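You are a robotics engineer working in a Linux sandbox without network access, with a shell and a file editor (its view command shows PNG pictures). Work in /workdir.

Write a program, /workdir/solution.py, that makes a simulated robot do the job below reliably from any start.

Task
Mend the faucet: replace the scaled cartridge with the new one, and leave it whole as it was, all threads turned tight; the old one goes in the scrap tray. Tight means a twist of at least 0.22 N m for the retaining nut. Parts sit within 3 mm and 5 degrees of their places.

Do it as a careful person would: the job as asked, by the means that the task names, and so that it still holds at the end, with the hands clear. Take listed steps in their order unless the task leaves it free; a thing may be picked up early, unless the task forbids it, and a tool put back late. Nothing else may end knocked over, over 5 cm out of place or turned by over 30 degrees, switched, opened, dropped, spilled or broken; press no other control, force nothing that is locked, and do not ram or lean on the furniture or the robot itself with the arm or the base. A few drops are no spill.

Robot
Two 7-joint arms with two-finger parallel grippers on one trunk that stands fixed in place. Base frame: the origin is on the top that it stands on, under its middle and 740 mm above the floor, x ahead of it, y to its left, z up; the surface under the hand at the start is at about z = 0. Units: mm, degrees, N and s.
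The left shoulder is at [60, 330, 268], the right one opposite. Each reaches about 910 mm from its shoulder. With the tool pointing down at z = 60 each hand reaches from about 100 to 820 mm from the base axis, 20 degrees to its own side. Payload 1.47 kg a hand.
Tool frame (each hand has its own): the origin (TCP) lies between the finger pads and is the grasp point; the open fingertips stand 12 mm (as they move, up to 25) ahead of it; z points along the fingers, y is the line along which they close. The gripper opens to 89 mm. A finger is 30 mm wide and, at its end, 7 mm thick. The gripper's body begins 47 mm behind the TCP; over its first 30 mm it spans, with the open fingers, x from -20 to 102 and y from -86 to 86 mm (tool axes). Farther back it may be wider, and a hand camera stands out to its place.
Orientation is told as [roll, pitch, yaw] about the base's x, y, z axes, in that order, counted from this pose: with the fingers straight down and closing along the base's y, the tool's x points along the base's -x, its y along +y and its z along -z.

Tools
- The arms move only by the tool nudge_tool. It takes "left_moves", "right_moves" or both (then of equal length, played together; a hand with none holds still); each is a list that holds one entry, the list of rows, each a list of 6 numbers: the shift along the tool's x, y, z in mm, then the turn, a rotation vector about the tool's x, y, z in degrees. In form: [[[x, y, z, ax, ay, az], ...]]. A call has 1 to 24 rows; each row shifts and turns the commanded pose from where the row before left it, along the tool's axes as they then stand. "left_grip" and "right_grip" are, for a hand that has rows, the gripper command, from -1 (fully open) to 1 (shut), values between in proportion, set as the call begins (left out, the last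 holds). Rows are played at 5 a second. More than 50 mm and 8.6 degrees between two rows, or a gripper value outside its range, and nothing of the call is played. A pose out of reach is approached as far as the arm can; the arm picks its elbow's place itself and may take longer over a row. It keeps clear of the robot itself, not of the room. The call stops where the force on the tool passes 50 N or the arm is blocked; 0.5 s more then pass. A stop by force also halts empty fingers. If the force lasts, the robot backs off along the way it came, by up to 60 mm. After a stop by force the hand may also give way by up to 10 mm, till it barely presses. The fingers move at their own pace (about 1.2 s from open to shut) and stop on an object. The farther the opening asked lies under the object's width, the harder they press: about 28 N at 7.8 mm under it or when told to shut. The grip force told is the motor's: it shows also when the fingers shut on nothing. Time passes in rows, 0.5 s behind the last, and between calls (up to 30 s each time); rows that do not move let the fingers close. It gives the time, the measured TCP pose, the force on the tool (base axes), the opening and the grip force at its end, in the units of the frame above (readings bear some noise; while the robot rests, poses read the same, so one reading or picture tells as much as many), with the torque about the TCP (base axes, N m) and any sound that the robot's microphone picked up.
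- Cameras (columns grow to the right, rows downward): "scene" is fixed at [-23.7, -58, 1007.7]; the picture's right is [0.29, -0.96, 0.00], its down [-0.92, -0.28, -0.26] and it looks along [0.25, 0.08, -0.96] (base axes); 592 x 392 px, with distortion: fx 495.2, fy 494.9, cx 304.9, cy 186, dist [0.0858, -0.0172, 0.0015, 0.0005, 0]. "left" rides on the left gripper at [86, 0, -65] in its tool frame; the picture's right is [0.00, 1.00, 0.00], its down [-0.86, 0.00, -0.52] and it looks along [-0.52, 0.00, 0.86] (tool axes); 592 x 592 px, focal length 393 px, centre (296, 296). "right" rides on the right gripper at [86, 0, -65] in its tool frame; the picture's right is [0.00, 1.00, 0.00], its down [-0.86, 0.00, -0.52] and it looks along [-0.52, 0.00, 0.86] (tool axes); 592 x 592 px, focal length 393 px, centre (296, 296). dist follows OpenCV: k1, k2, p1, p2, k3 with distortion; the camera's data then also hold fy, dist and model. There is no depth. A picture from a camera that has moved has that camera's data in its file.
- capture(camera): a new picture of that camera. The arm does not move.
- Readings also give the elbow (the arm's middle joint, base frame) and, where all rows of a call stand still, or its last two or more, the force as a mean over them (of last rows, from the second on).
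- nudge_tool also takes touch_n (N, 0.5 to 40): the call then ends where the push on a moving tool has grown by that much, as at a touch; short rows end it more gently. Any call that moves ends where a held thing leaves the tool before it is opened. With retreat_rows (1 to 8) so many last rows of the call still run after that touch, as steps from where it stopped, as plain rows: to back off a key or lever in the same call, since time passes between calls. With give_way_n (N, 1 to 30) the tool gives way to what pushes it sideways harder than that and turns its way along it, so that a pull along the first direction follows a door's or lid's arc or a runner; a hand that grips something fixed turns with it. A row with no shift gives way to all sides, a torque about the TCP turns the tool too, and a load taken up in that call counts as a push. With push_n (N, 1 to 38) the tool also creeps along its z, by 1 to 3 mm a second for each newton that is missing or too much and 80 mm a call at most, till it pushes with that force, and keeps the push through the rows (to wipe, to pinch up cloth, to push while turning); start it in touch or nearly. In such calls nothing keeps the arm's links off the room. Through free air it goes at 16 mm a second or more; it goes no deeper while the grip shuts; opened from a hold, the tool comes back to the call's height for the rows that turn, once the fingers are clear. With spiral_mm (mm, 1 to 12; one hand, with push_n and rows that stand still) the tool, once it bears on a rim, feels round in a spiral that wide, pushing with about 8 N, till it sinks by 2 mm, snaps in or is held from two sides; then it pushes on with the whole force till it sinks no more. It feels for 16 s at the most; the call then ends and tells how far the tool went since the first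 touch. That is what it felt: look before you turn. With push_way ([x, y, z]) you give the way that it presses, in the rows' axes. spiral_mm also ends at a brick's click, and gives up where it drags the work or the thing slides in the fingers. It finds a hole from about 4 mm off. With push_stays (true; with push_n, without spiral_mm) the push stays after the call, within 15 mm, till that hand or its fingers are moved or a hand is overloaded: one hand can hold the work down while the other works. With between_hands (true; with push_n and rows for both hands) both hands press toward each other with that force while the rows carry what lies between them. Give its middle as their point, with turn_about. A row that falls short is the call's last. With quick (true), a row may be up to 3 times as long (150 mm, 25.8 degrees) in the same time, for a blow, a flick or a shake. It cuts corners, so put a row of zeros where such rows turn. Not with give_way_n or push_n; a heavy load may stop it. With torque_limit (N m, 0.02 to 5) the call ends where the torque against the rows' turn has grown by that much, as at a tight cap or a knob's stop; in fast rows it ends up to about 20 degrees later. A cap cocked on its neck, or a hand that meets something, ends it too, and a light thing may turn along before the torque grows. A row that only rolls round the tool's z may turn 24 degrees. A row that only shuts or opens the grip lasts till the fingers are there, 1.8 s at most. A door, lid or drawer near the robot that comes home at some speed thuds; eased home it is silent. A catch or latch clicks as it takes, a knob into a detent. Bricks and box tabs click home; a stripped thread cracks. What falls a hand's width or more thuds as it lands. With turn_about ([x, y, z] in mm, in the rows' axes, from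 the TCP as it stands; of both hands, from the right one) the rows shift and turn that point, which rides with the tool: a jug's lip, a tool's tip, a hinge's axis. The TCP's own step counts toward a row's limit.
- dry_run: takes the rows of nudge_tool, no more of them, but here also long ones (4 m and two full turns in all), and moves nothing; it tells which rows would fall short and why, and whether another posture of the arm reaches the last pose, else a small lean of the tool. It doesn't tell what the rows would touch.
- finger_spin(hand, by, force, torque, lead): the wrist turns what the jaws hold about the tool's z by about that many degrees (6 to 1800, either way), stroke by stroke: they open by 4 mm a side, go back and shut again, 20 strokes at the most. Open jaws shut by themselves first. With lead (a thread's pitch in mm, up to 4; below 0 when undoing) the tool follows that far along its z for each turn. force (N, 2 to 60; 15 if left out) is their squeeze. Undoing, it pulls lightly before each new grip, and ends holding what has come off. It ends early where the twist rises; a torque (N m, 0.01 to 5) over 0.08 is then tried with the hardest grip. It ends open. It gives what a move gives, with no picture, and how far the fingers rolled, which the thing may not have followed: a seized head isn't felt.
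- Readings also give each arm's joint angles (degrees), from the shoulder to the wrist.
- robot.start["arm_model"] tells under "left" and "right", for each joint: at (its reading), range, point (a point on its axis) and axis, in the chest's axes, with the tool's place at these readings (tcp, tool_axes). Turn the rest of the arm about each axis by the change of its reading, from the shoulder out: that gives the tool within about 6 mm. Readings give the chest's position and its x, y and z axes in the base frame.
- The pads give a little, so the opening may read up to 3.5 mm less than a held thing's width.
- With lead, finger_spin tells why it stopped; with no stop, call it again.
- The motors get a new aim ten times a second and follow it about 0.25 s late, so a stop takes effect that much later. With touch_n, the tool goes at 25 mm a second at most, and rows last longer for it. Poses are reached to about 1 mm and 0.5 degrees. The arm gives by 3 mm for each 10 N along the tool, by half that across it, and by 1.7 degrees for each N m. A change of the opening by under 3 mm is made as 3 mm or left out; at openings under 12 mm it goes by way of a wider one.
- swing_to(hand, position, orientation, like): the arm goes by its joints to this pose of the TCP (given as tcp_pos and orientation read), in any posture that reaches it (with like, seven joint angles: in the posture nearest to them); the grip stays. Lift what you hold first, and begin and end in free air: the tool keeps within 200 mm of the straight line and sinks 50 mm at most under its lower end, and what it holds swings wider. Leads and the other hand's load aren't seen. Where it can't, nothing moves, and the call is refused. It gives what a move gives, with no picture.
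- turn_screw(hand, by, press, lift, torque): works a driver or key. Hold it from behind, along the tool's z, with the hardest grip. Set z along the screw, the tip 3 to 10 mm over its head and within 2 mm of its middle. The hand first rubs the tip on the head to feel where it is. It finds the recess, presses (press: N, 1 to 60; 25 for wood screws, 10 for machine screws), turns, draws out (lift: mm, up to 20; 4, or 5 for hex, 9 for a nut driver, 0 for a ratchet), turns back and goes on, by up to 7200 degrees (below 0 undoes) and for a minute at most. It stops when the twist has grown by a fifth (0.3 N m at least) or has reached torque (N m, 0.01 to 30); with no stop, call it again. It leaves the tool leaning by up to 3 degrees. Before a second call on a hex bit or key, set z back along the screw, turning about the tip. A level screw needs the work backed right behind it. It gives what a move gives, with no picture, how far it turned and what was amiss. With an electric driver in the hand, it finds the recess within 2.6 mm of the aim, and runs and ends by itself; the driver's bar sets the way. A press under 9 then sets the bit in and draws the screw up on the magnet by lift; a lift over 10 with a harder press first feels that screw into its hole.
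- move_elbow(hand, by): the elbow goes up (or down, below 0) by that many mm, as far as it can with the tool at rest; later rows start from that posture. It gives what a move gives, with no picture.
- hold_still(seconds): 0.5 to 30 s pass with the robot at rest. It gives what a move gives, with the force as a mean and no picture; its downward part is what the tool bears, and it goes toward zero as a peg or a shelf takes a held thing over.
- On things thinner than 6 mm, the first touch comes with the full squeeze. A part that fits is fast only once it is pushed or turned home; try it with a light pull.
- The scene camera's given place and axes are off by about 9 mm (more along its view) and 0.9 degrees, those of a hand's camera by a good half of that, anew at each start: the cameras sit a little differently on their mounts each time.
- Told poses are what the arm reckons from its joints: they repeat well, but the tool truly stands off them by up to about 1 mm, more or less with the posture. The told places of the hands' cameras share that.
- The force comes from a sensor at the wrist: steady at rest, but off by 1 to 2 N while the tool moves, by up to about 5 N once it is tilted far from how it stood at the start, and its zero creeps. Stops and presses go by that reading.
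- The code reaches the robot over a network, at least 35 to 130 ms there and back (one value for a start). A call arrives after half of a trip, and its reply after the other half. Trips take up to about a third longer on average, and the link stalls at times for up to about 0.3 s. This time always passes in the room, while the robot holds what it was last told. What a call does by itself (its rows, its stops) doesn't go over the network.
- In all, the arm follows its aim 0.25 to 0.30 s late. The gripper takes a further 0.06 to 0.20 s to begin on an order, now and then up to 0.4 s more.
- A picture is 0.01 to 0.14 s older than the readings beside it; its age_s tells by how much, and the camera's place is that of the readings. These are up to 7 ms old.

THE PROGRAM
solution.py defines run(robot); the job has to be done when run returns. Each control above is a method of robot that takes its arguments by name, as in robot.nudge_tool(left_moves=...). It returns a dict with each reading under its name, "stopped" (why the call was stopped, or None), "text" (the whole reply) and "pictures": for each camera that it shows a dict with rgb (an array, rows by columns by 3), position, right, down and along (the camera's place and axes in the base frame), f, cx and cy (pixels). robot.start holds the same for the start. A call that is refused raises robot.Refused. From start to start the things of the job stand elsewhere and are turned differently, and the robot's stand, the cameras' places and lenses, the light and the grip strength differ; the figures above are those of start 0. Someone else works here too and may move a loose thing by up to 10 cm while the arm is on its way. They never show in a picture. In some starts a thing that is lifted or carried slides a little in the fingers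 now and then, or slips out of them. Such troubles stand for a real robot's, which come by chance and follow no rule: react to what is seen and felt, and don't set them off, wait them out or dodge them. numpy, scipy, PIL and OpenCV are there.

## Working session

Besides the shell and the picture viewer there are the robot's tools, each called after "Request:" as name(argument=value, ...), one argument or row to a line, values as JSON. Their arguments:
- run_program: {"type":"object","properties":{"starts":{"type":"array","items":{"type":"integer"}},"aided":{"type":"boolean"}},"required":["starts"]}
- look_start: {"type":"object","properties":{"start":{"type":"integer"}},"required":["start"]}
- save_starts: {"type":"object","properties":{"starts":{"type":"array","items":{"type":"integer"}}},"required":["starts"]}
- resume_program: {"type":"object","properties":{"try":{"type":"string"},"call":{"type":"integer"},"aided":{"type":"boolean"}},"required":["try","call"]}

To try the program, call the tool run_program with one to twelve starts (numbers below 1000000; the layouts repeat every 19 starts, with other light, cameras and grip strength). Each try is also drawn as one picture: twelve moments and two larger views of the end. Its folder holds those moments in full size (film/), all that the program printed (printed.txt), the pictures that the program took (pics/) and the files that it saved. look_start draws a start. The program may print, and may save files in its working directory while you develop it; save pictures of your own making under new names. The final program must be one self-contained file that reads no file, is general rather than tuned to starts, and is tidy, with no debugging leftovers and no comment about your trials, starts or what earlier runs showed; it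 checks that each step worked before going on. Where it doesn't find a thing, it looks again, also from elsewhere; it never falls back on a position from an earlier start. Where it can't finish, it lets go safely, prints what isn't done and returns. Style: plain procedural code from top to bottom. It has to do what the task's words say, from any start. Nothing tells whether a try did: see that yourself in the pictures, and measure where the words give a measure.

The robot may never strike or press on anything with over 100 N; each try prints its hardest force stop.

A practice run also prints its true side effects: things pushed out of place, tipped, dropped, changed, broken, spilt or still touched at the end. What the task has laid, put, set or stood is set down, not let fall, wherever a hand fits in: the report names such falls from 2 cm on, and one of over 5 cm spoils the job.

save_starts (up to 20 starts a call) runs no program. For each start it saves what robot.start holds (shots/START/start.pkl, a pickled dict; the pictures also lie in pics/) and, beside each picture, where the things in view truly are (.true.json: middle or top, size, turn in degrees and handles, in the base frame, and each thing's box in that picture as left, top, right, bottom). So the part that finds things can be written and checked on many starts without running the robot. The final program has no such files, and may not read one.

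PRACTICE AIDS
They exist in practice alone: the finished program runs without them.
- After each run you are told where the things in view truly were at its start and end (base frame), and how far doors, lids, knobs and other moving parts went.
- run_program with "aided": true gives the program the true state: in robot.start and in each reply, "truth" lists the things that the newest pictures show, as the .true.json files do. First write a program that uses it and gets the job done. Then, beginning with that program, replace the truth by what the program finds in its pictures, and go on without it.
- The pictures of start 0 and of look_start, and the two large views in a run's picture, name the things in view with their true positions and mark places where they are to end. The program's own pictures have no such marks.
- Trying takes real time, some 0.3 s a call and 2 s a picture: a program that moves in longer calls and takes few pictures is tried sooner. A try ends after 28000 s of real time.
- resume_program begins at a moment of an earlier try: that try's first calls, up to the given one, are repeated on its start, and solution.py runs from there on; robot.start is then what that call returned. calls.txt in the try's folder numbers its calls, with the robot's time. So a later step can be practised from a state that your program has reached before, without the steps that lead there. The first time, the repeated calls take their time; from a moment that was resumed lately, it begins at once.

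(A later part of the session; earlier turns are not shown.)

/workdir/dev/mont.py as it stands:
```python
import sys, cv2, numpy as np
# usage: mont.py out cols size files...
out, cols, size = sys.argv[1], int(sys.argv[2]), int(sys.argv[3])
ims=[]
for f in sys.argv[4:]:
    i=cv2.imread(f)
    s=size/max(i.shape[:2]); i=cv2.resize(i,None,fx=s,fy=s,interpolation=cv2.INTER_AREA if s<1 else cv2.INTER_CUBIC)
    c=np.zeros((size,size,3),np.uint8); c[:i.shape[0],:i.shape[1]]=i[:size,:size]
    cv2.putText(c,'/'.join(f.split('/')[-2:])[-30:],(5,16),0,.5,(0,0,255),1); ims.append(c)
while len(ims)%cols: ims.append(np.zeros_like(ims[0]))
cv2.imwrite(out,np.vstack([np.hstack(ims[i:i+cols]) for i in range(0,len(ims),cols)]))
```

View /tmp/m.png

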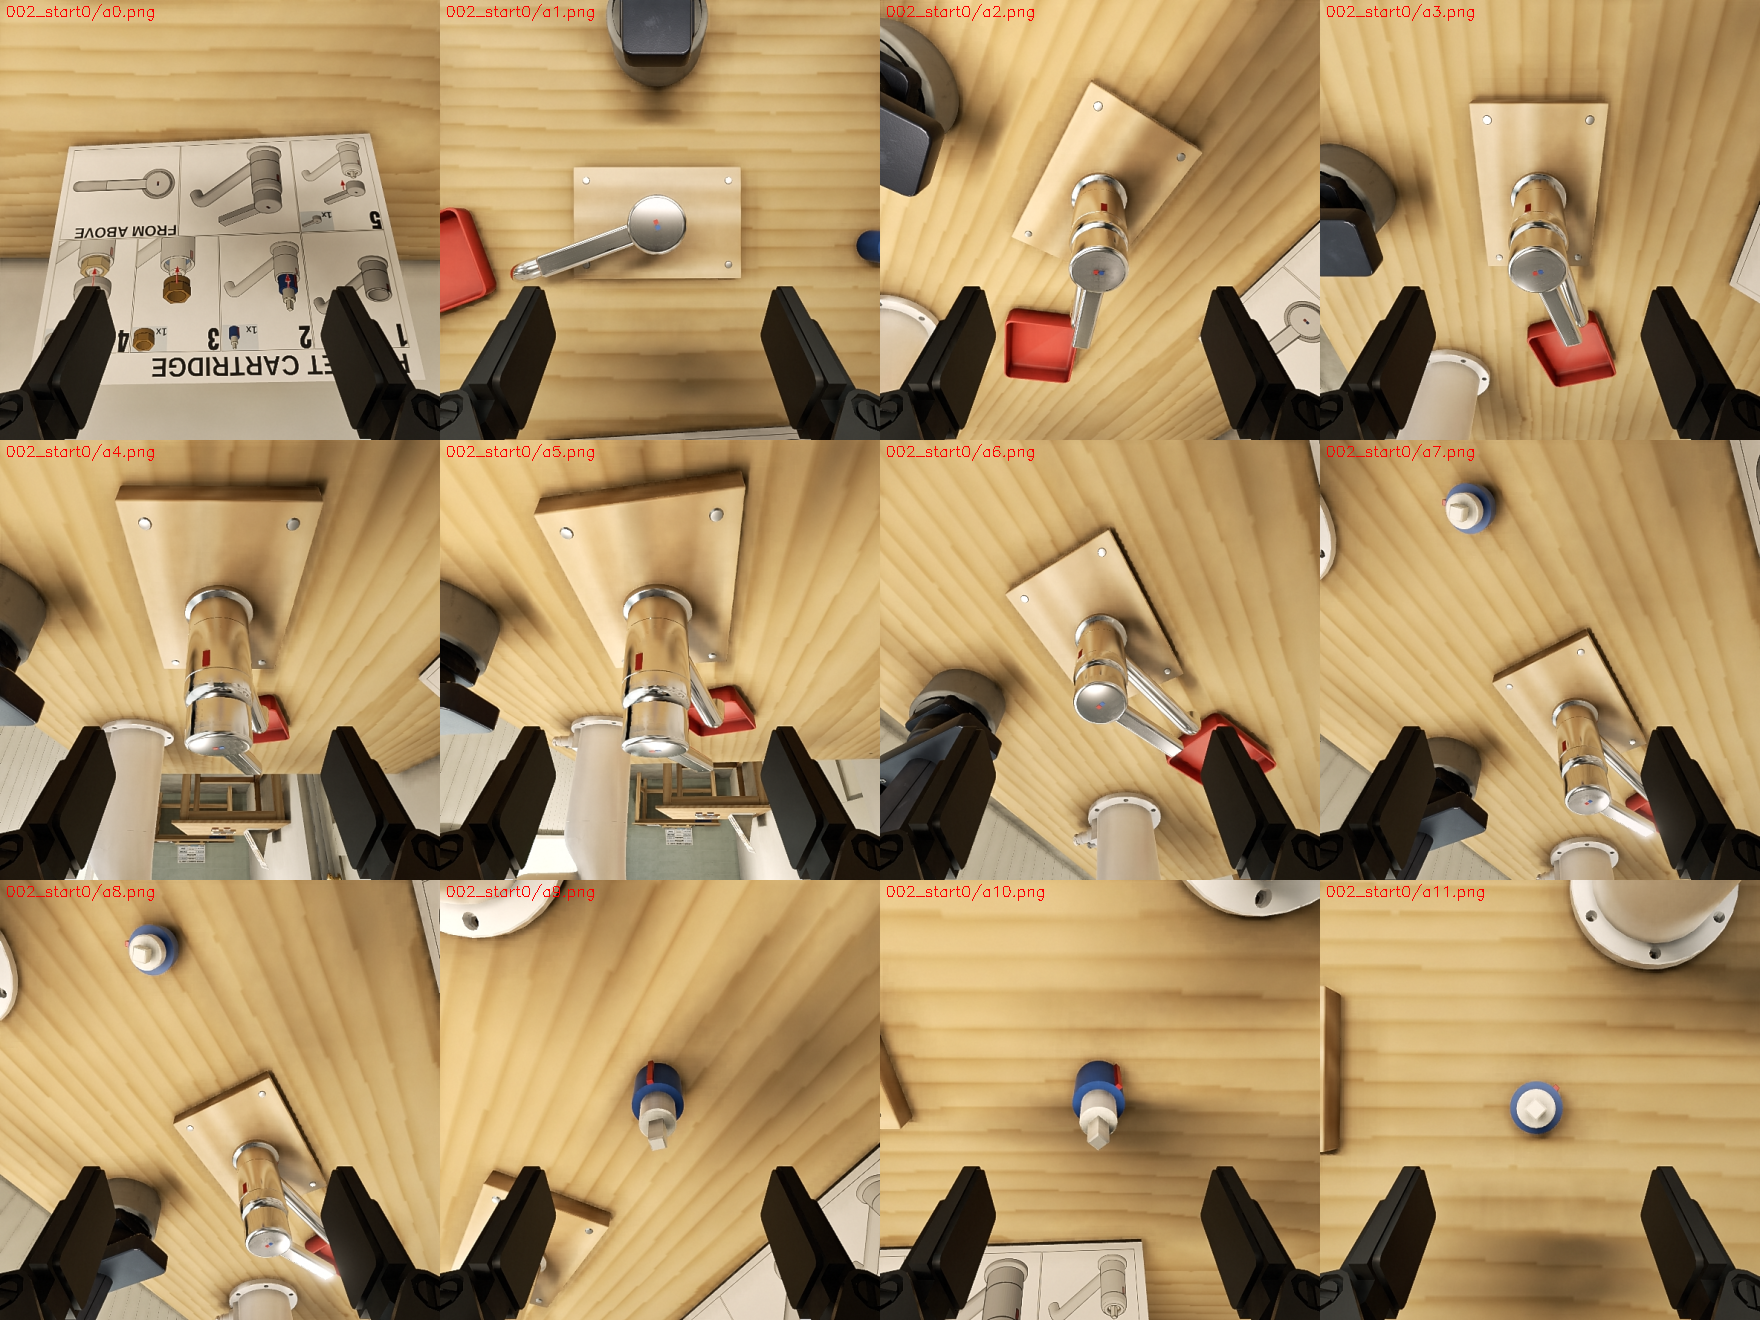

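```bash
cd /workdir; python3 dev/mont.py /tmp/m.png 4 480 runs/005_start0/{a0,b0,b1,b2,b3}.png runs/009_start0/{a0,a1,a2,a3,b0,b1,b2,b3,b4}.png runs/003_start0/a{0,1}.png; ls runs/003_start0 runs/007_start0 runs/013_start0; python3 dev/mont.py /tmp/s.png 4 480 shots/{0,1,2,3,4,5,6,7,8,9,10,11}/pics/000_scene.png
```

```text
runs/003_start0:
a0.pkl
a0.png
a1.pkl
a1.png
a2.pkl
a2.png
a3.pkl
a3.png
a4.pkl
a4.png
b0.pkl
b0.png
b1.pkl
b1.png
b2.pkl
b2.png
calls.txt
film
film.png
pics
printed.txt
solution.py

runs/007_start0:
a0.pkl
a0.png
a1.pkl
a1.png
a2.pkl
a2.png
a3.pkl
a3.png
a4.pkl
a4.png
a5.pkl
a5.png
b0.pkl
b0.png
b1.pkl
b1.png
b2.pkl
b2.png
b3.pkl
b3.png
calls.txt
film
film.png
pics
printed.txt
solution.py

runs/013_start0:
a0.pkl
a0.png
a1.pkl
a1.png
a2.pkl
a2.png
a3.pkl
a3.png
a4.pkl
a4.png
calls.txt
film
film.png
pics
printed.txt
solution.py
```

View /tmp/m.png

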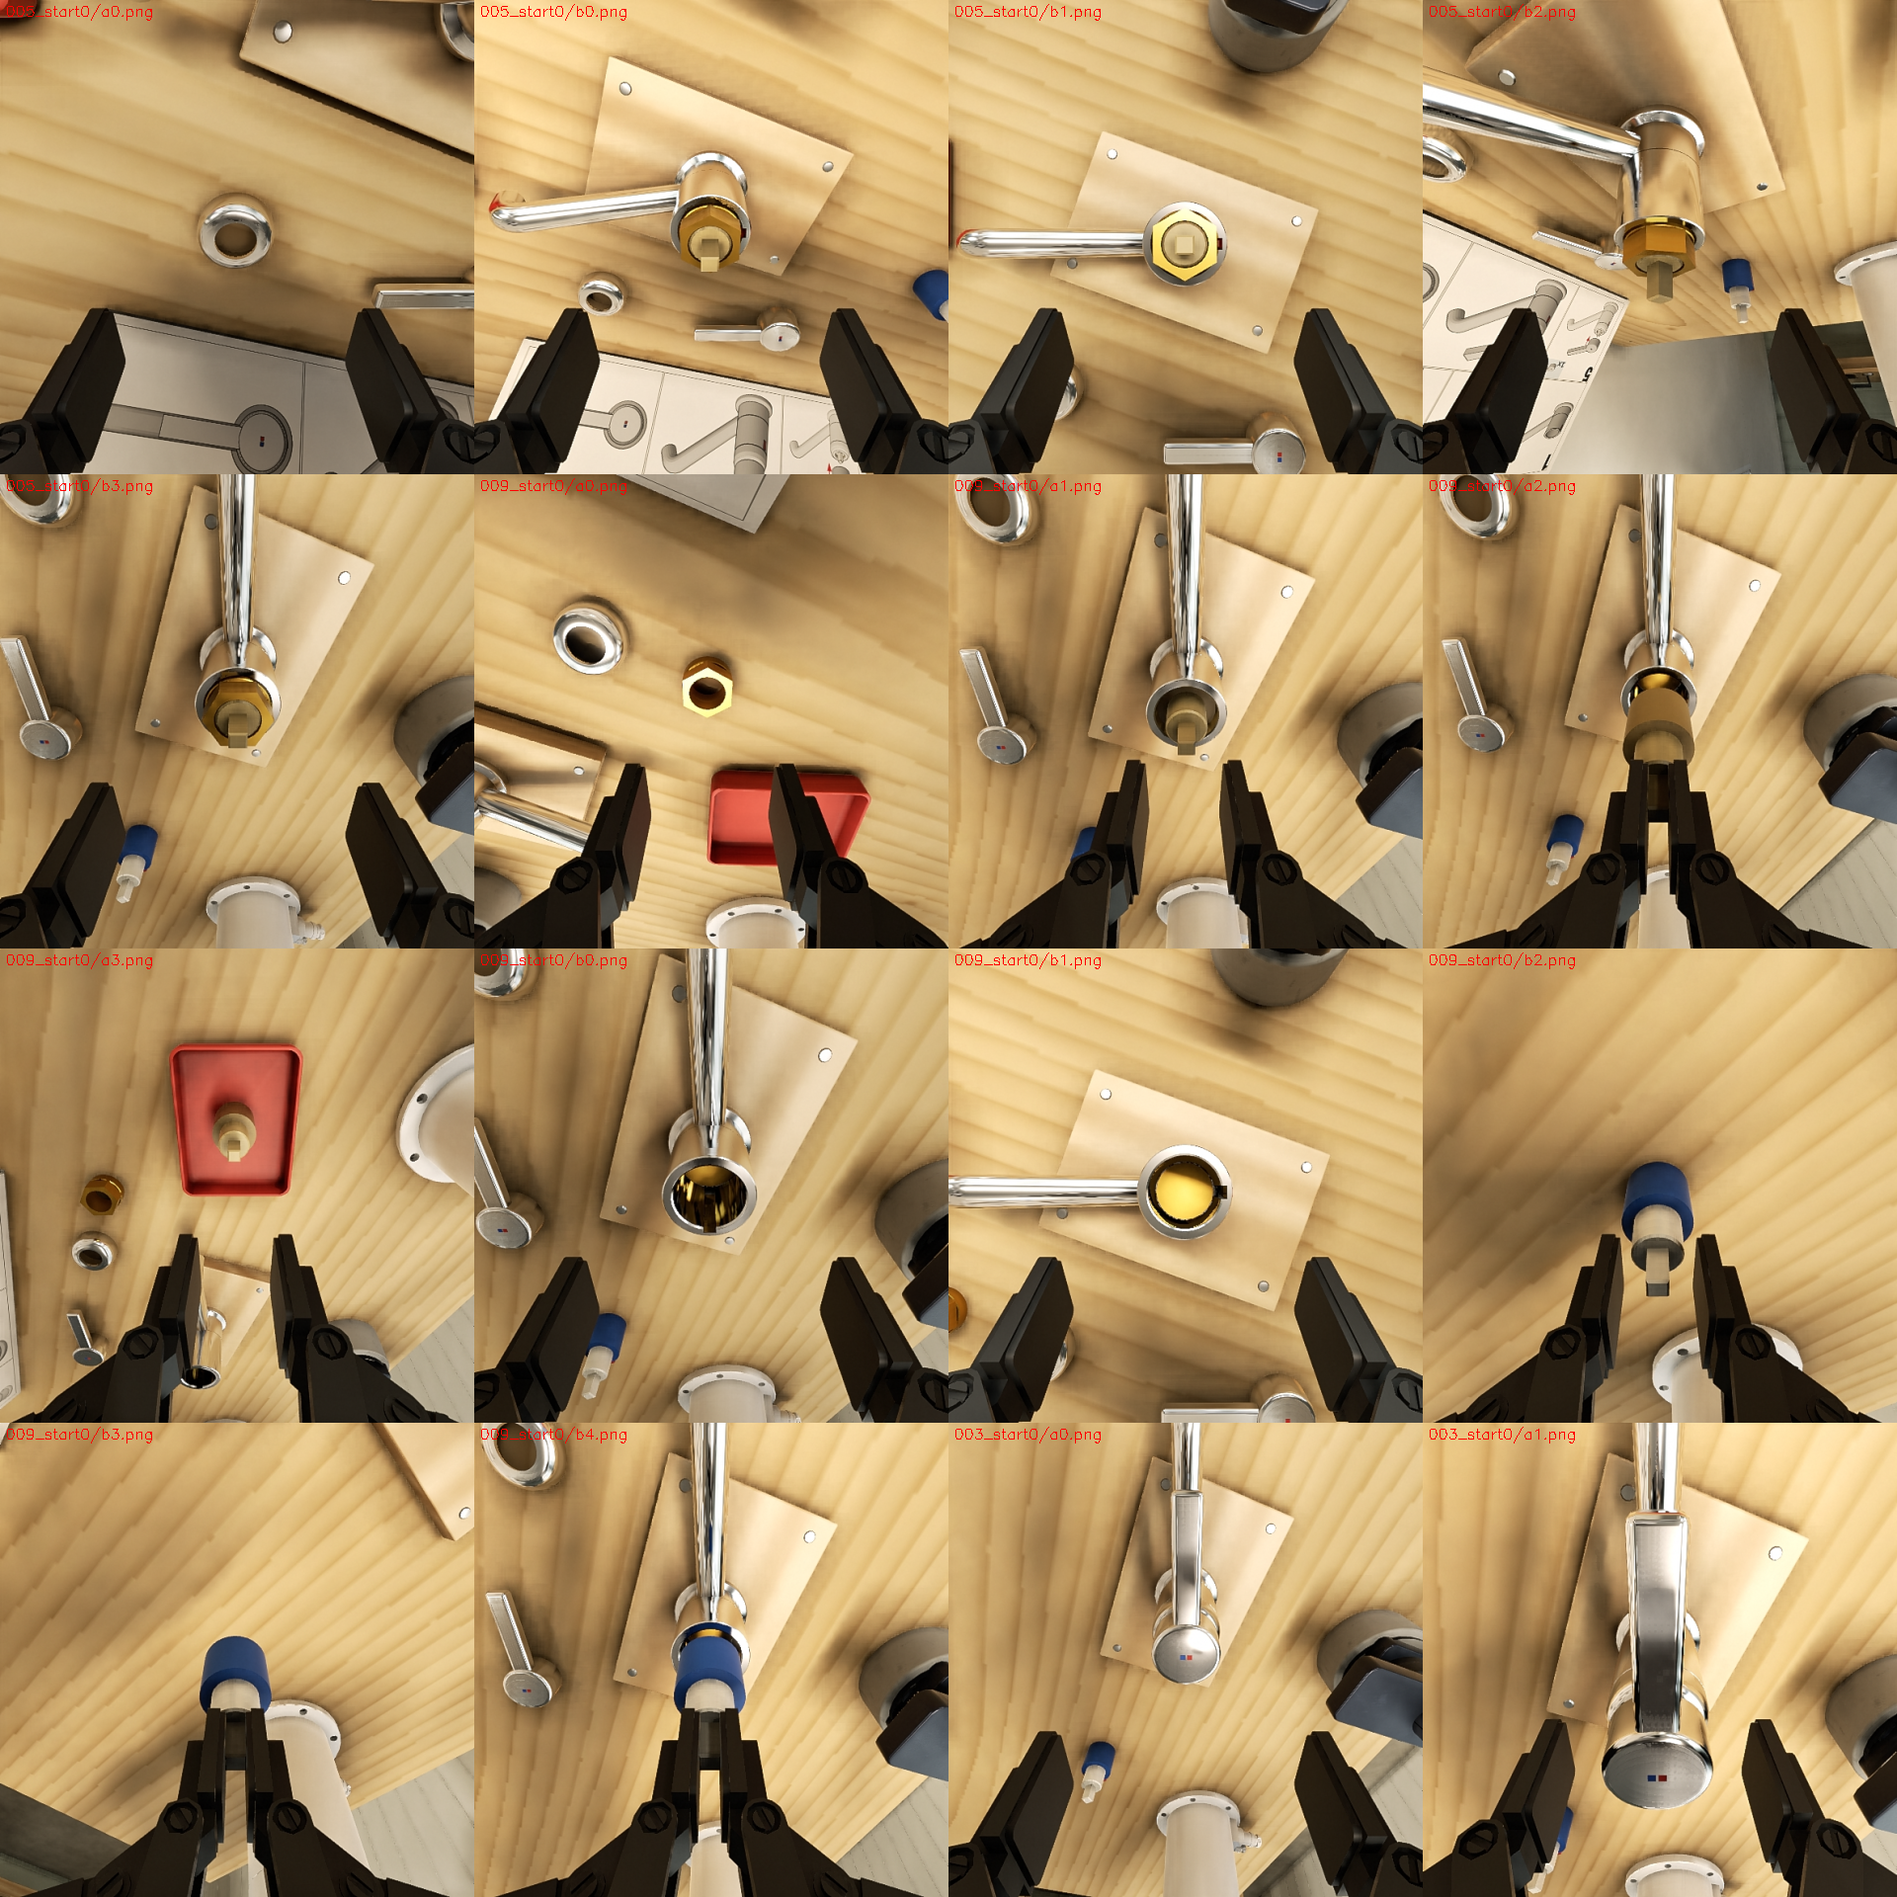

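View /tmp/s.png

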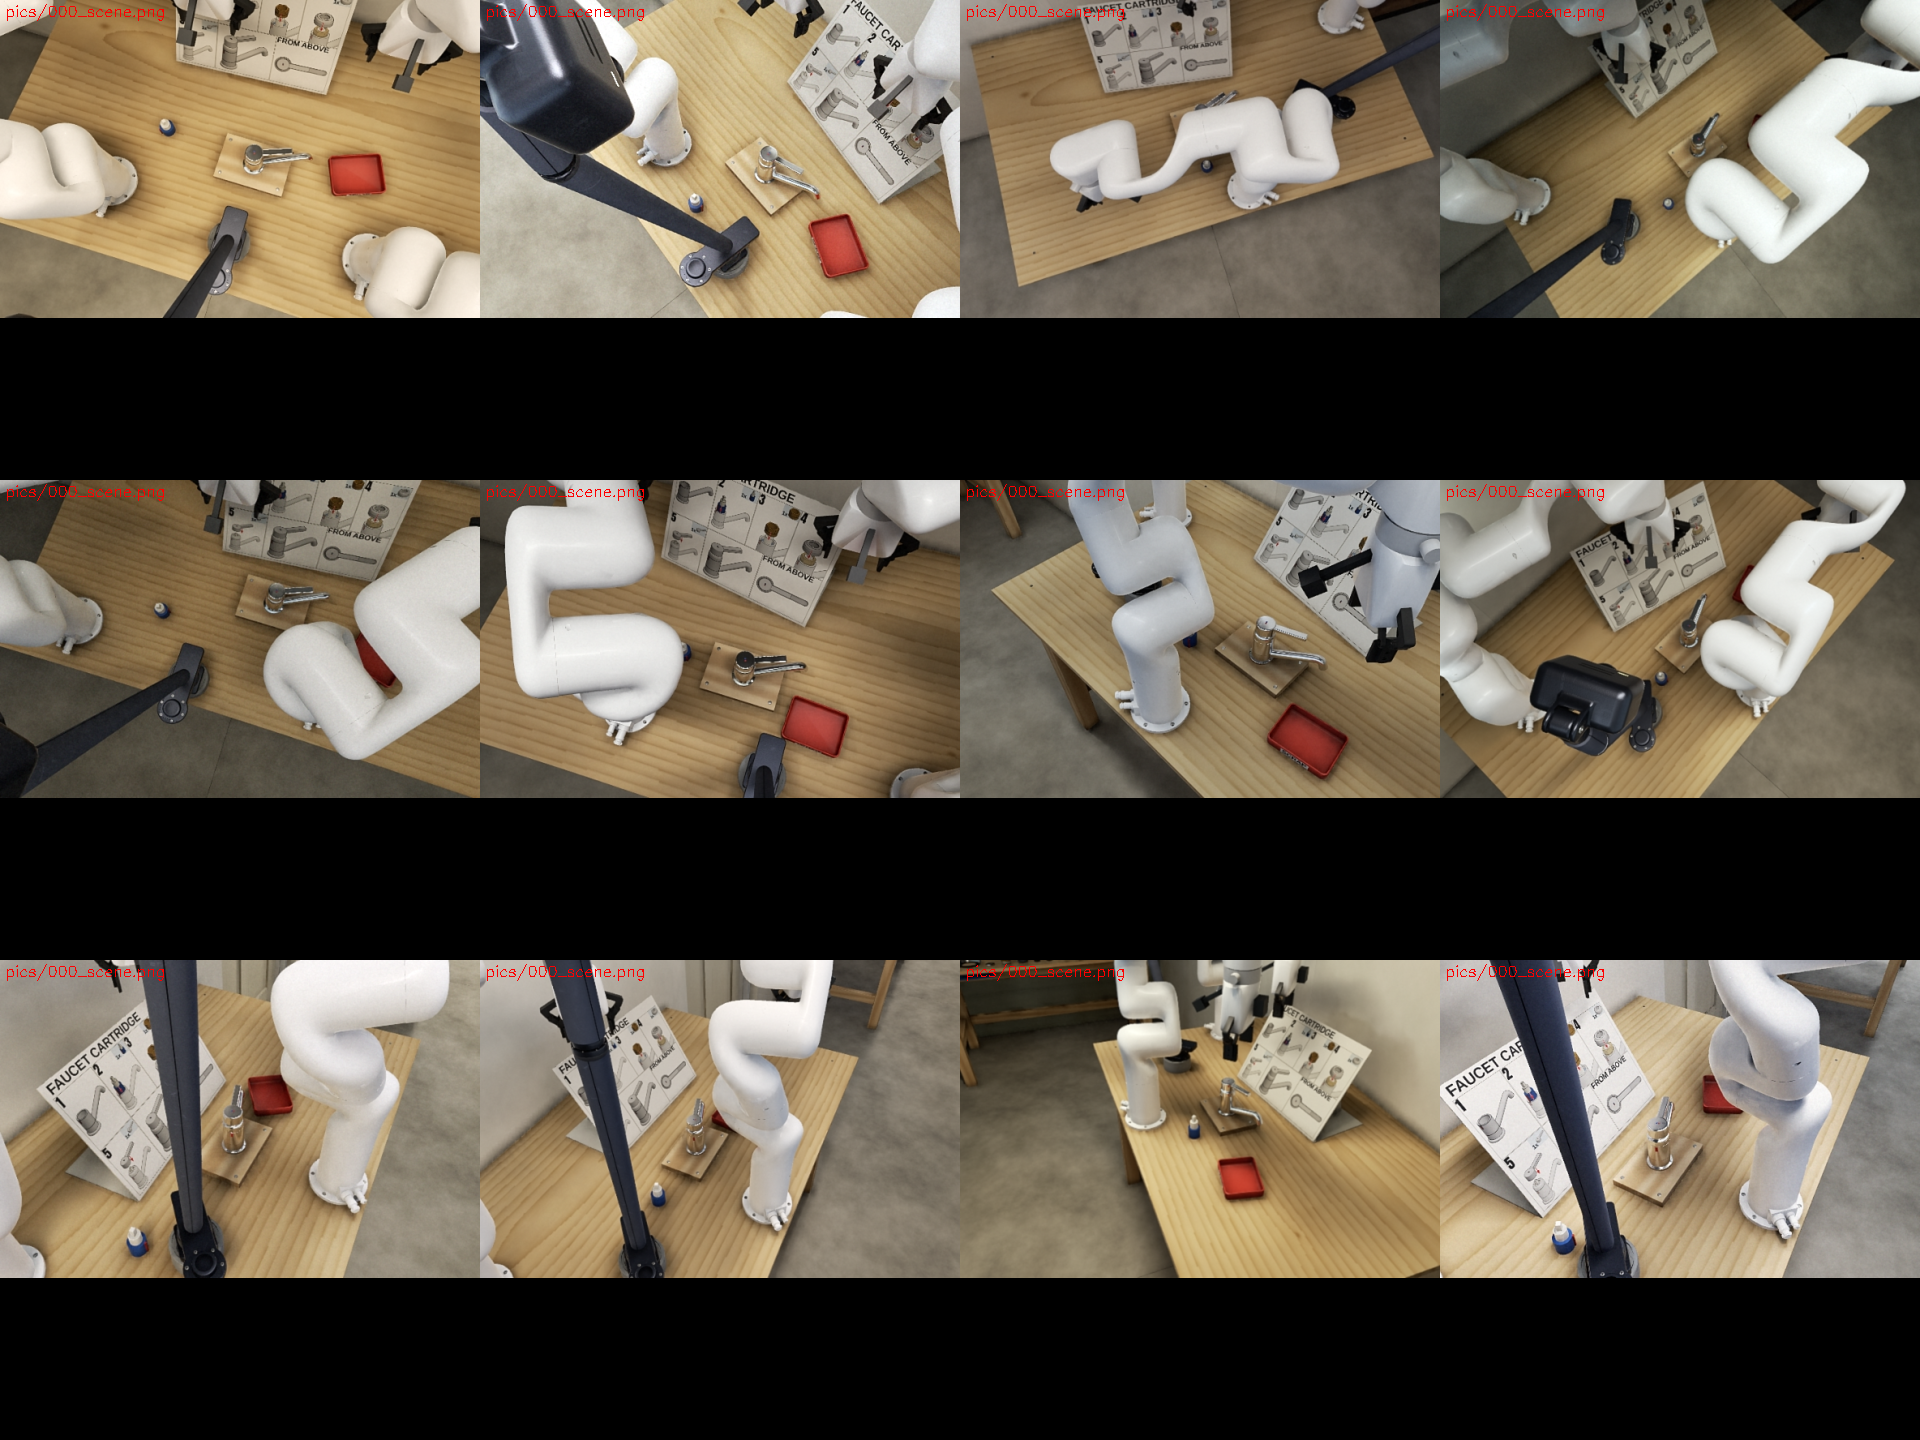

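```bash
cd /workdir; cat > dev/topview.py <<'E'
import pickle, numpy as np, cv2, json, sys
ims=[]
for s in map(int,sys.argv[2:]):
    st=pickle.load(open(f'shots/{s}/start.pkl','rb'))
    p=st['pictures']['scene']
    print(s, st['left_tcp_pos'], st['left_joint angles'], st['right_tcp_pos'], st['right_joint angles'], np.round(p['position']), [ (k,st['pictures'][k]['f'], st['pictures'][k].get('dist')) for k in ('left','right')])
    xs=np.arange(900,-500,-3.0); ys=np.arange(900,-900,-3.0)
    X,Y=np.meshgrid(xs,ys,indexing='ij')
    P=np.stack([X,Y,0*X],-1)-np.array(p['position'])
    z=P@np.array(p['along']); u=P@np.array(p['right'])/z; v=P@np.array(p['down'])/z
    k=p.get('dist') or [0]*5
    r2=u*u+v*v; g=1+k[0]*r2+k[1]*r2*r2
    U=p['f']*u*g+p['cx']; V=p.get('fy',p['f'])*v*g+p['cy']
    U[(z<0)|(r2>1)]=-1
    im=cv2.remap(p['rgb'][:,:,::-1],U.astype('f4'),V.astype('f4'),1)
    im=np.clip(im*(150/np.percentile(im[im>0],70)),0,255).astype('u1')
    f=lambda x,y:(int((900-y)/3),int((900-x)/3))
    for g in range(-400,901,200): cv2.line(im,f(g,900),f(g,-900),(255,255,0),1)
    for g in range(-800,901,200): cv2.line(im,f(-500,g),f(900,g),(255,255,0),1)
    for c in ((0,0),(60,330),(60,-330)): cv2.circle(im,f(*c),20,(0,255,0),2)
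    for h in('left','right'): cv2.circle(im,f(*st[h+'_tcp_pos'][:2]),6,(255,0,255),-1)
    cv2.putText(im,str(s),(5,25),0,1,(0,0,255),2)
    ims.append(im)
while len(ims)%3: ims.append(ims[0]*0)
cv2.imwrite(sys.argv[1],np.vstack([np.hstack(ims[i:i+3]) for i in range(0,len(ims),3)]))
E
python3 dev/topview.py /tmp/t.png 0 1 2 3 6 7 8 9 10 11 14 15; python3 dev/topview.py /tmp/t2.png 4 5 12 13 16 17 18
```

```text
0 [366.1, 138.5, 355.2] [53.3, -23.7, -16.6, 118.1, -6.7, 84.8, -141.4] [409.1, -216.0, 315.1] [78.5, -34.9, -45.6, 123.0, -24.4, 83.6, -138.6] [ -24.  -58. 1008.] [('left', 393.0, None), ('right', 393.0, None)]
4 [319.8, -29.9, 367.4] [45.7, -6.4, 7.9, 101.0, 0.8, 85.3, -126.4] [362.9, -511.6, 360.0] [-58.5, -26.0, 20.9, 118.3, 9.0, 86.3, 139.8] [ -52. -186. 1054.] [('left', 393.0, None), ('right', 393.0, None)]Traceback (most recent call last):
  File "/workdir/dev/topview.py", line 11, in <module>
    k=p.get('dist') or [0]*5
      ^^^^^^^^^^^^^^^^^^^^^^
ValueError: The truth value of an array with more than one element is ambiguous. Use a.any() or a.all()
Traceback (most recent call last):
  File "/workdir/dev/topview.py", line 11, in <module>
    k=p.get('dist') or [0]*5
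      ^^^^^^^^^^^^^^^^^^^^^^
ValueError: The truth value of an array with more than one element is ambiguous. Use a.any() or a.all()
```

View /tmp/t.png

```text
The path /tmp/t.png does not exist. Please provide a valid path.
```

Request:
save_starts(
  starts=[19,21,27,38,40,46,59,65],
)

```text
shots/19: start.pkl, pics/000_scene.true.json, pics/000_right.true.json, pics/000_left.true.json
shots/21: start.pkl, pics/000_scene.true.json, pics/000_right.true.json, pics/000_left.true.json
shots/27: start.pkl, pics/000_scene.true.json, pics/000_right.true.json, pics/000_left.true.json
shots/38: start.pkl, pics/000_scene.true.json, pics/000_right.true.json, pics/000_left.true.json
shots/40: start.pkl, pics/000_scene.true.json, pics/000_right.true.json, pics/000_left.true.json
shots/46: start.pkl, pics/000_scene.true.json, pics/000_right.true.json, pics/000_left.true.json
shots/59: start.pkl, pics/000_scene.true.json, pics/000_right.true.json, pics/000_left.true.json
shots/65: start.pkl, pics/000_scene.true.json, pics/000_right.true.json, pics/000_left.true.json
```

```bash
cd /workdir; sed -i "s/k=p.get('dist') or \[0\]\*5/k=p.get('dist',[0]*5)/" dev/topview.py; python3 dev/topview.py /tmp/t.png 0 1 2 3 6 7 8 9 10 11 14 15; python3 dev/topview.py /tmp/t2.png 4 5 12 13 16 17 18 19 21 27 38 40 46 59 65;  python3 - <<'E'
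import json,glob
for s in (0,19,38,2,21,40,59,8,27,46,65):
    d={}
    for c in ('scene','left','right'):
        for o in json.load(open(f'shots/{s}/pics/000_{c}.true.json'))['things']:
            d[o['name']]=o
    print(s, [(k[:8],o.get('centre',o.get('top'))[:2],o.get('yaw')) for k,o in d.items() if k!='faucet scrap'])
E
```

```text
0 [366.1, 138.5, 355.2] [53.3, -23.7, -16.6, 118.1, -6.7, 84.8, -141.4] [409.1, -216.0, 315.1] [78.5, -34.9, -45.6, 123.0, -24.4, 83.6, -138.6] [ -24.  -58. 1008.] [('left', 393.0, None), ('right', 393.0, None)]
1 [322.1, 222.8, 387.8] [65.6, -42.4, -25.6, 121.6, -17.1, 97.5, -136.2] [389.4, -41.7, 310.4] [37.1, -8.1, 3.8, 112.2, 0.5, 75.9, -139.3] [-144. -206. 1022.] [('left', 393.0, None), ('right', 393.0, None)]
2 [362.7, 528.0, 319.0] [-45.1, -23.3, 9.6, 124.5, 4.0, 78.5, 143.0] [391.0, 17.9, 365.0] [41.0, 0.9, 5.5, 93.3, -0.1, 85.8, -133.5] [  68.  574. 1335.] [('left', 393.0, None), ('right', 393.0, None)]
3 [390.0, -28.8, 353.9] [38.9, 2.0, 8.7, 93.9, -0.4, 84.1, -132.5] [370.1, -543.0, 399.7] [-56.1, -19.1, 17.0, 107.0, 5.3, 91.3, 140.0] [ -20. -225. 1008.] [('left', 393.0, None), ('right', 393.0, None)]
6 [319.3, -27.1, 400.9] [45.1, -5.6, 8.3, 94.7, 0.8, 90.9, -126.7] [374.6, -428.9, 376.0] [-56.6, -32.6, 27.1, 118.3, 14.2, 91.3, 147.0] [ 149. -814.  831.] [('left', 393.0, None), ('right', 393.0, None)]
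7 [313.6, -62.8, 397.3] [55.3, -0.4, 1.9, 89.5, 0.0, 91.0, -122.9] [328.4, -479.1, 388.6] [-56.2, -33.8, 17.9, 119.1, 9.9, 93.3, 139.4] [-232. -113. 1260.] [('left', 393.0, None), ('right', 393.0, None)]
8 [462.4, -20.3, 321.6] [31.7, 11.1, 10.7, 88.1, -2.1, 81.0, -137.5] [352.1, -394.3, 338.2] [-52.1, -40.9, 26.6, 129.4, 17.1, 88.5, 148.2] [-374.   26.  756.] [('left', 393.0, None), ('right', 393.0, None)]
9 [391.4, -4.7, 381.8] [40.9, -0.4, 4.4, 92.1, 0.0, 88.3, -134.7] [362.8, -528.3, 357.8] [-60.8, -24.3, 21.3, 117.4, 8.6, 85.5, 138.1] [-516.   -3.  950.] [('left', 393.0, None), ('right', 393.0, None)]
10 [387.6, -56.0, 321.8] [47.2, 5.3, 2.6, 95.2, -0.2, 79.4, -130.1] [388.7, -427.0, 370.6] [-55.7, -30.3, 28.2, 117.6, 13.7, 89.6, 148.9] [  687. -1263.   824.] [('left', 393.0, None), ('right', 393.0, None)]
11 [462.7, -6.4, 307.2] [29.8, 9.2, 11.1, 93.0, -1.8, 78.0, -138.8] [408.0, -434.5, 336.5] [-55.7, -26.9, 30.3, 120.8, 13.2, 83.1, 150.2] [-395.  -22.  702.] [('left', 393.0, None), ('right', 393.0, None)]
14 [461.0, -31.9, 318.1] [29.4, 12.7, 14.7, 86.7, -3.1, 81.0, -135.8] [444.7, -492.2, 378.9] [-61.2, -13.4, 32.9, 103.7, 7.2, 87.7, 150.6] [-763. -164. 1307.] [('left', 393.0, None), ('right', 393.0, None)]
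15 [314.8, -59.9, 412.9] [54.8, 0.0, 2.1, 86.5, -0.1, 93.5, -123.2] [380.0, -444.8, 362.4] [-58.3, -30.9, 27.8, 119.5, 13.8, 88.5, 145.6] [  522. -1124.   883.] [('left', 393.0, None), ('right', 393.0, None)]
4 [319.8, -29.9, 367.4] [45.7, -6.4, 7.9, 101.0, 0.8, 85.3, -126.4] [362.9, -511.6, 360.0] [-58.5, -26.0, 20.9, 118.3, 9.0, 86.3, 139.8] [ -52. -186. 1054.] [('left', 393.0, None), ('right', 393.0, None)]
5 [406.7, 424.8, 313.0] [-63.1, -30.9, 37.2, 125.0, 18.3, 81.0, 146.9] [389.2, -42.8, 324.5] [36.6, -8.3, 4.2, 110.1, 0.6, 78.2, -139.4] [-88.  54. 997.] [('left', 393.0, None), ('right', 393.0, None)]
12 [349.0, 303.9, 353.0] [55.8, -45.9, -31.2, 127.1, -22.0, 94.1, -148.7] [462.2, -24.9, 314.0] [28.3, 5.1, 9.4, 96.8, -0.8, 78.2, -142.1] [-28.  10. 980.] [('left', 393.0, None), ('right', 393.0, None)]
13 [382.5, 82.1, 305.1] [42.1, -14.0, -4.0, 118.8, -1.0, 75.2, -141.6] [372.5, -275.0, 345.8] [72.4, -46.7, -39.5, 124.5, -27.7, 94.1, -139.4] [  18. -281.  983.] [('left', 393.0, None), ('right', 393.0, None)]
16 [373.8, 116.4, 359.7] [57.9, -20.1, -19.1, 114.3, -6.5, 84.9, -139.5] [357.2, -160.3, 411.2] [64.0, -26.9, -24.0, 109.6, -10.8, 95.2, -138.6] [-62. -54. 980.] [('left', 393.0, None), ('right', 393.0, None)]
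17 [316.8, -47.9, 368.1] [47.1, -3.8, 8.3, 98.1, 0.5, 85.6, -124.6] [328.4, -384.5, 392.6] [-50.9, -42.8, 22.8, 121.9, 15.3, 98.2, 148.4] [ 311. -786.  743.] [('left', 393.0, None), ('right', 393.0, None)]
18 [317.8, 39.8, 408.1] [37.0, -15.6, 9.2, 103.2, 2.5, 92.3, -134.1] [322.0, -223.6, 382.0] [62.5, -41.9, -24.2, 122.9, -16.0, 96.2, -137.8] [-128. -170. 1002.] [('left', 393.0, None), ('right', 393.0, None)]
19 [377.0, 108.8, 412.4] [48.7, -15.8, -11.1, 102.5, -3.1, 93.0, -142.0] [349.0, -177.9, 328.5] [61.0, -33.5, -24.5, 127.7, -13.3, 83.6, -138.3] [-130. -100. 1340.] [('left', 393.0, None), ('right', 393.0, None)]
21 [389.1, 509.2, 333.7] [-43.0, -20.7, 11.8, 119.8, 4.2, 80.6, 147.4] [389.5, 42.4, 335.6] [43.9, 3.6, 4.9, 95.1, -0.3, 81.3, -131.3] [-374.  117.  767.] [('left', 393.0, None), ('right', 393.0, None)]
27 [463.0, -21.3, 330.7] [33.8, 11.3, 8.4, 86.3, -1.7, 82.4, -137.7] [362.6, -453.5, 385.4] [-58.5, -32.0, 24.8, 117.0, 12.9, 92.5, 143.5] [-376. -138.  776.] [('left', 393.0, None), ('right', 393.0, None)]
38 [365.5, 140.4, 318.1] [53.5, -24.6, -17.5, 124.7, -7.4, 78.9, -141.1] [347.5, -180.6, 383.1] [63.5, -32.6, -24.5, 117.8, -12.9, 92.3, -138.1] [  23.  -91. 1017.] [('left', 393.0, None), ('right', 393.0, None)]
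40 [407.7, 503.3, 360.8] [-57.6, -19.3, 25.4, 112.5, 8.2, 85.1, 145.8] [462.2, 24.9, 326.3] [33.3, 11.7, 9.3, 86.5, -1.9, 81.9, -137.3] [596. 971. 328.] [('left', 393.0, None), ('right', 393.0, None)]
46 [388.1, -52.8, 306.1] [39.6, 4.9, 10.4, 98.3, -0.9, 76.8, -129.9] [342.2, -450.6, 402.6] [-55.4, -34.0, 20.7, 116.2, 11.5, 95.9, 143.1] [-339. -100.  831.] [('left', 393.0, None), ('right', 393.0, None)]
59 [338.7, 442.4, 385.0] [-55.6, -36.5, 21.5, 120.4, 12.8, 94.1, 143.0] [391.5, 13.1, 412.9] [40.4, 2.3, 5.7, 83.7, -0.3, 93.8, -133.8] [ 719. 1302. 1283.] [('left', 393.0, None), ('right', 393.0, None)]
65 [389.9, -35.9, 327.2] [38.6, 2.6, 9.6, 97.6, -0.4, 79.8, -131.7] [322.9, -454.6, 391.7] [-53.8, -37.0, 17.8, 120.5, 10.6, 95.1, 141.5] [-969.   -8. 1250.] [('left', 393.0, None), ('right', 393.0, None)]
0 [('cartridg', [229.0, 243.0], -45.0), ('dome cov', [203.0, 0.0], -70.0), ('faucet l', [214.0, -32.0], -70.0), ('leaflet', [531.0, 85.0], -87.0), ('scrap tr', [253.0, -255.0], -70.0)]
19 [('cartridg', [229.0, 243.0], -45.0), ('dome cov', [203.0, 0.0], -70.0), ('faucet l', [214.0, -31.0], -70.0), ('scrap tr', [253.0, -255.0], -70.0), ('leaflet', [531.0, 85.0], -87.0)]
38 [('cartridg', [229.0, 243.0], -45.0), ('dome cov', [203.0, 0.0], -70.0), ('faucet l', [214.0, -31.0], -70.0), ('leaflet', [531.0, 85.0], -87.0), ('scrap tr', [253.0, -255.0], -70.0)]
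2 [('cartridg', [202.0, 329.0], 22.0), ('dome cov', [285.0, 210.0], -115.0), ('faucet l', [271.0, 180.0], -115.0), ('leaflet', [499.0, 65.0], -144.0)]
21 [('cartridg', [202.0, 329.0], 22.0), ('dome cov', [285.0, 210.0], -115.0), ('faucet l', [271.0, 180.0], -115.0), ('leaflet', [499.0, 65.0], -144.0)]
40 [('cartridg', [202.0, 329.0], 22.0), ('dome cov', [285.0, 210.0], -115.0), ('faucet l', [271.0, 180.0], -115.0), ('leaflet', [499.0, 65.0], -144.0)]
59 [('cartridg', [202.0, 329.0], 22.0), ('dome cov', [285.0, 210.0], -115.0), ('faucet l', [271.0, 180.0], -115.0), ('leaflet', [499.0, 65.0], -144.0)]
8 [('cartridg', [42.0, 103.0], 54.0), ('dome cov', [214.0, -139.0], -25.0), ('faucet l', [245.0, -153.0], -25.0), ('leaflet', [363.0, 20.0], -42.0), ('scrap tr', [353.0, -282.0], -10.0)]
27 [('cartridg', [42.0, 103.0], 54.0), ('dome cov', [214.0, -139.0], -25.0), ('faucet l', [245.0, -153.0], -25.0), ('leaflet', [363.0, 20.0], -42.0), ('scrap tr', [353.0, -282.0], -10.0)]
46 [('cartridg', [42.0, 103.0], 54.0), ('dome cov', [214.0, -139.0], -25.0), ('faucet l', [245.0, -153.0], -25.0), ('leaflet', [363.0, 20.0], -42.0), ('scrap tr', [353.0, -282.0], -10.0)]
65 [('cartridg', [42.0, 103.0], 54.0), ('dome cov', [214.0, -139.0], -25.0), ('faucet l', [245.0, -153.0], -25.0), ('leaflet', [363.0, 20.0], -42.0), ('scrap tr', [353.0, -282.0], -10.0)]
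```

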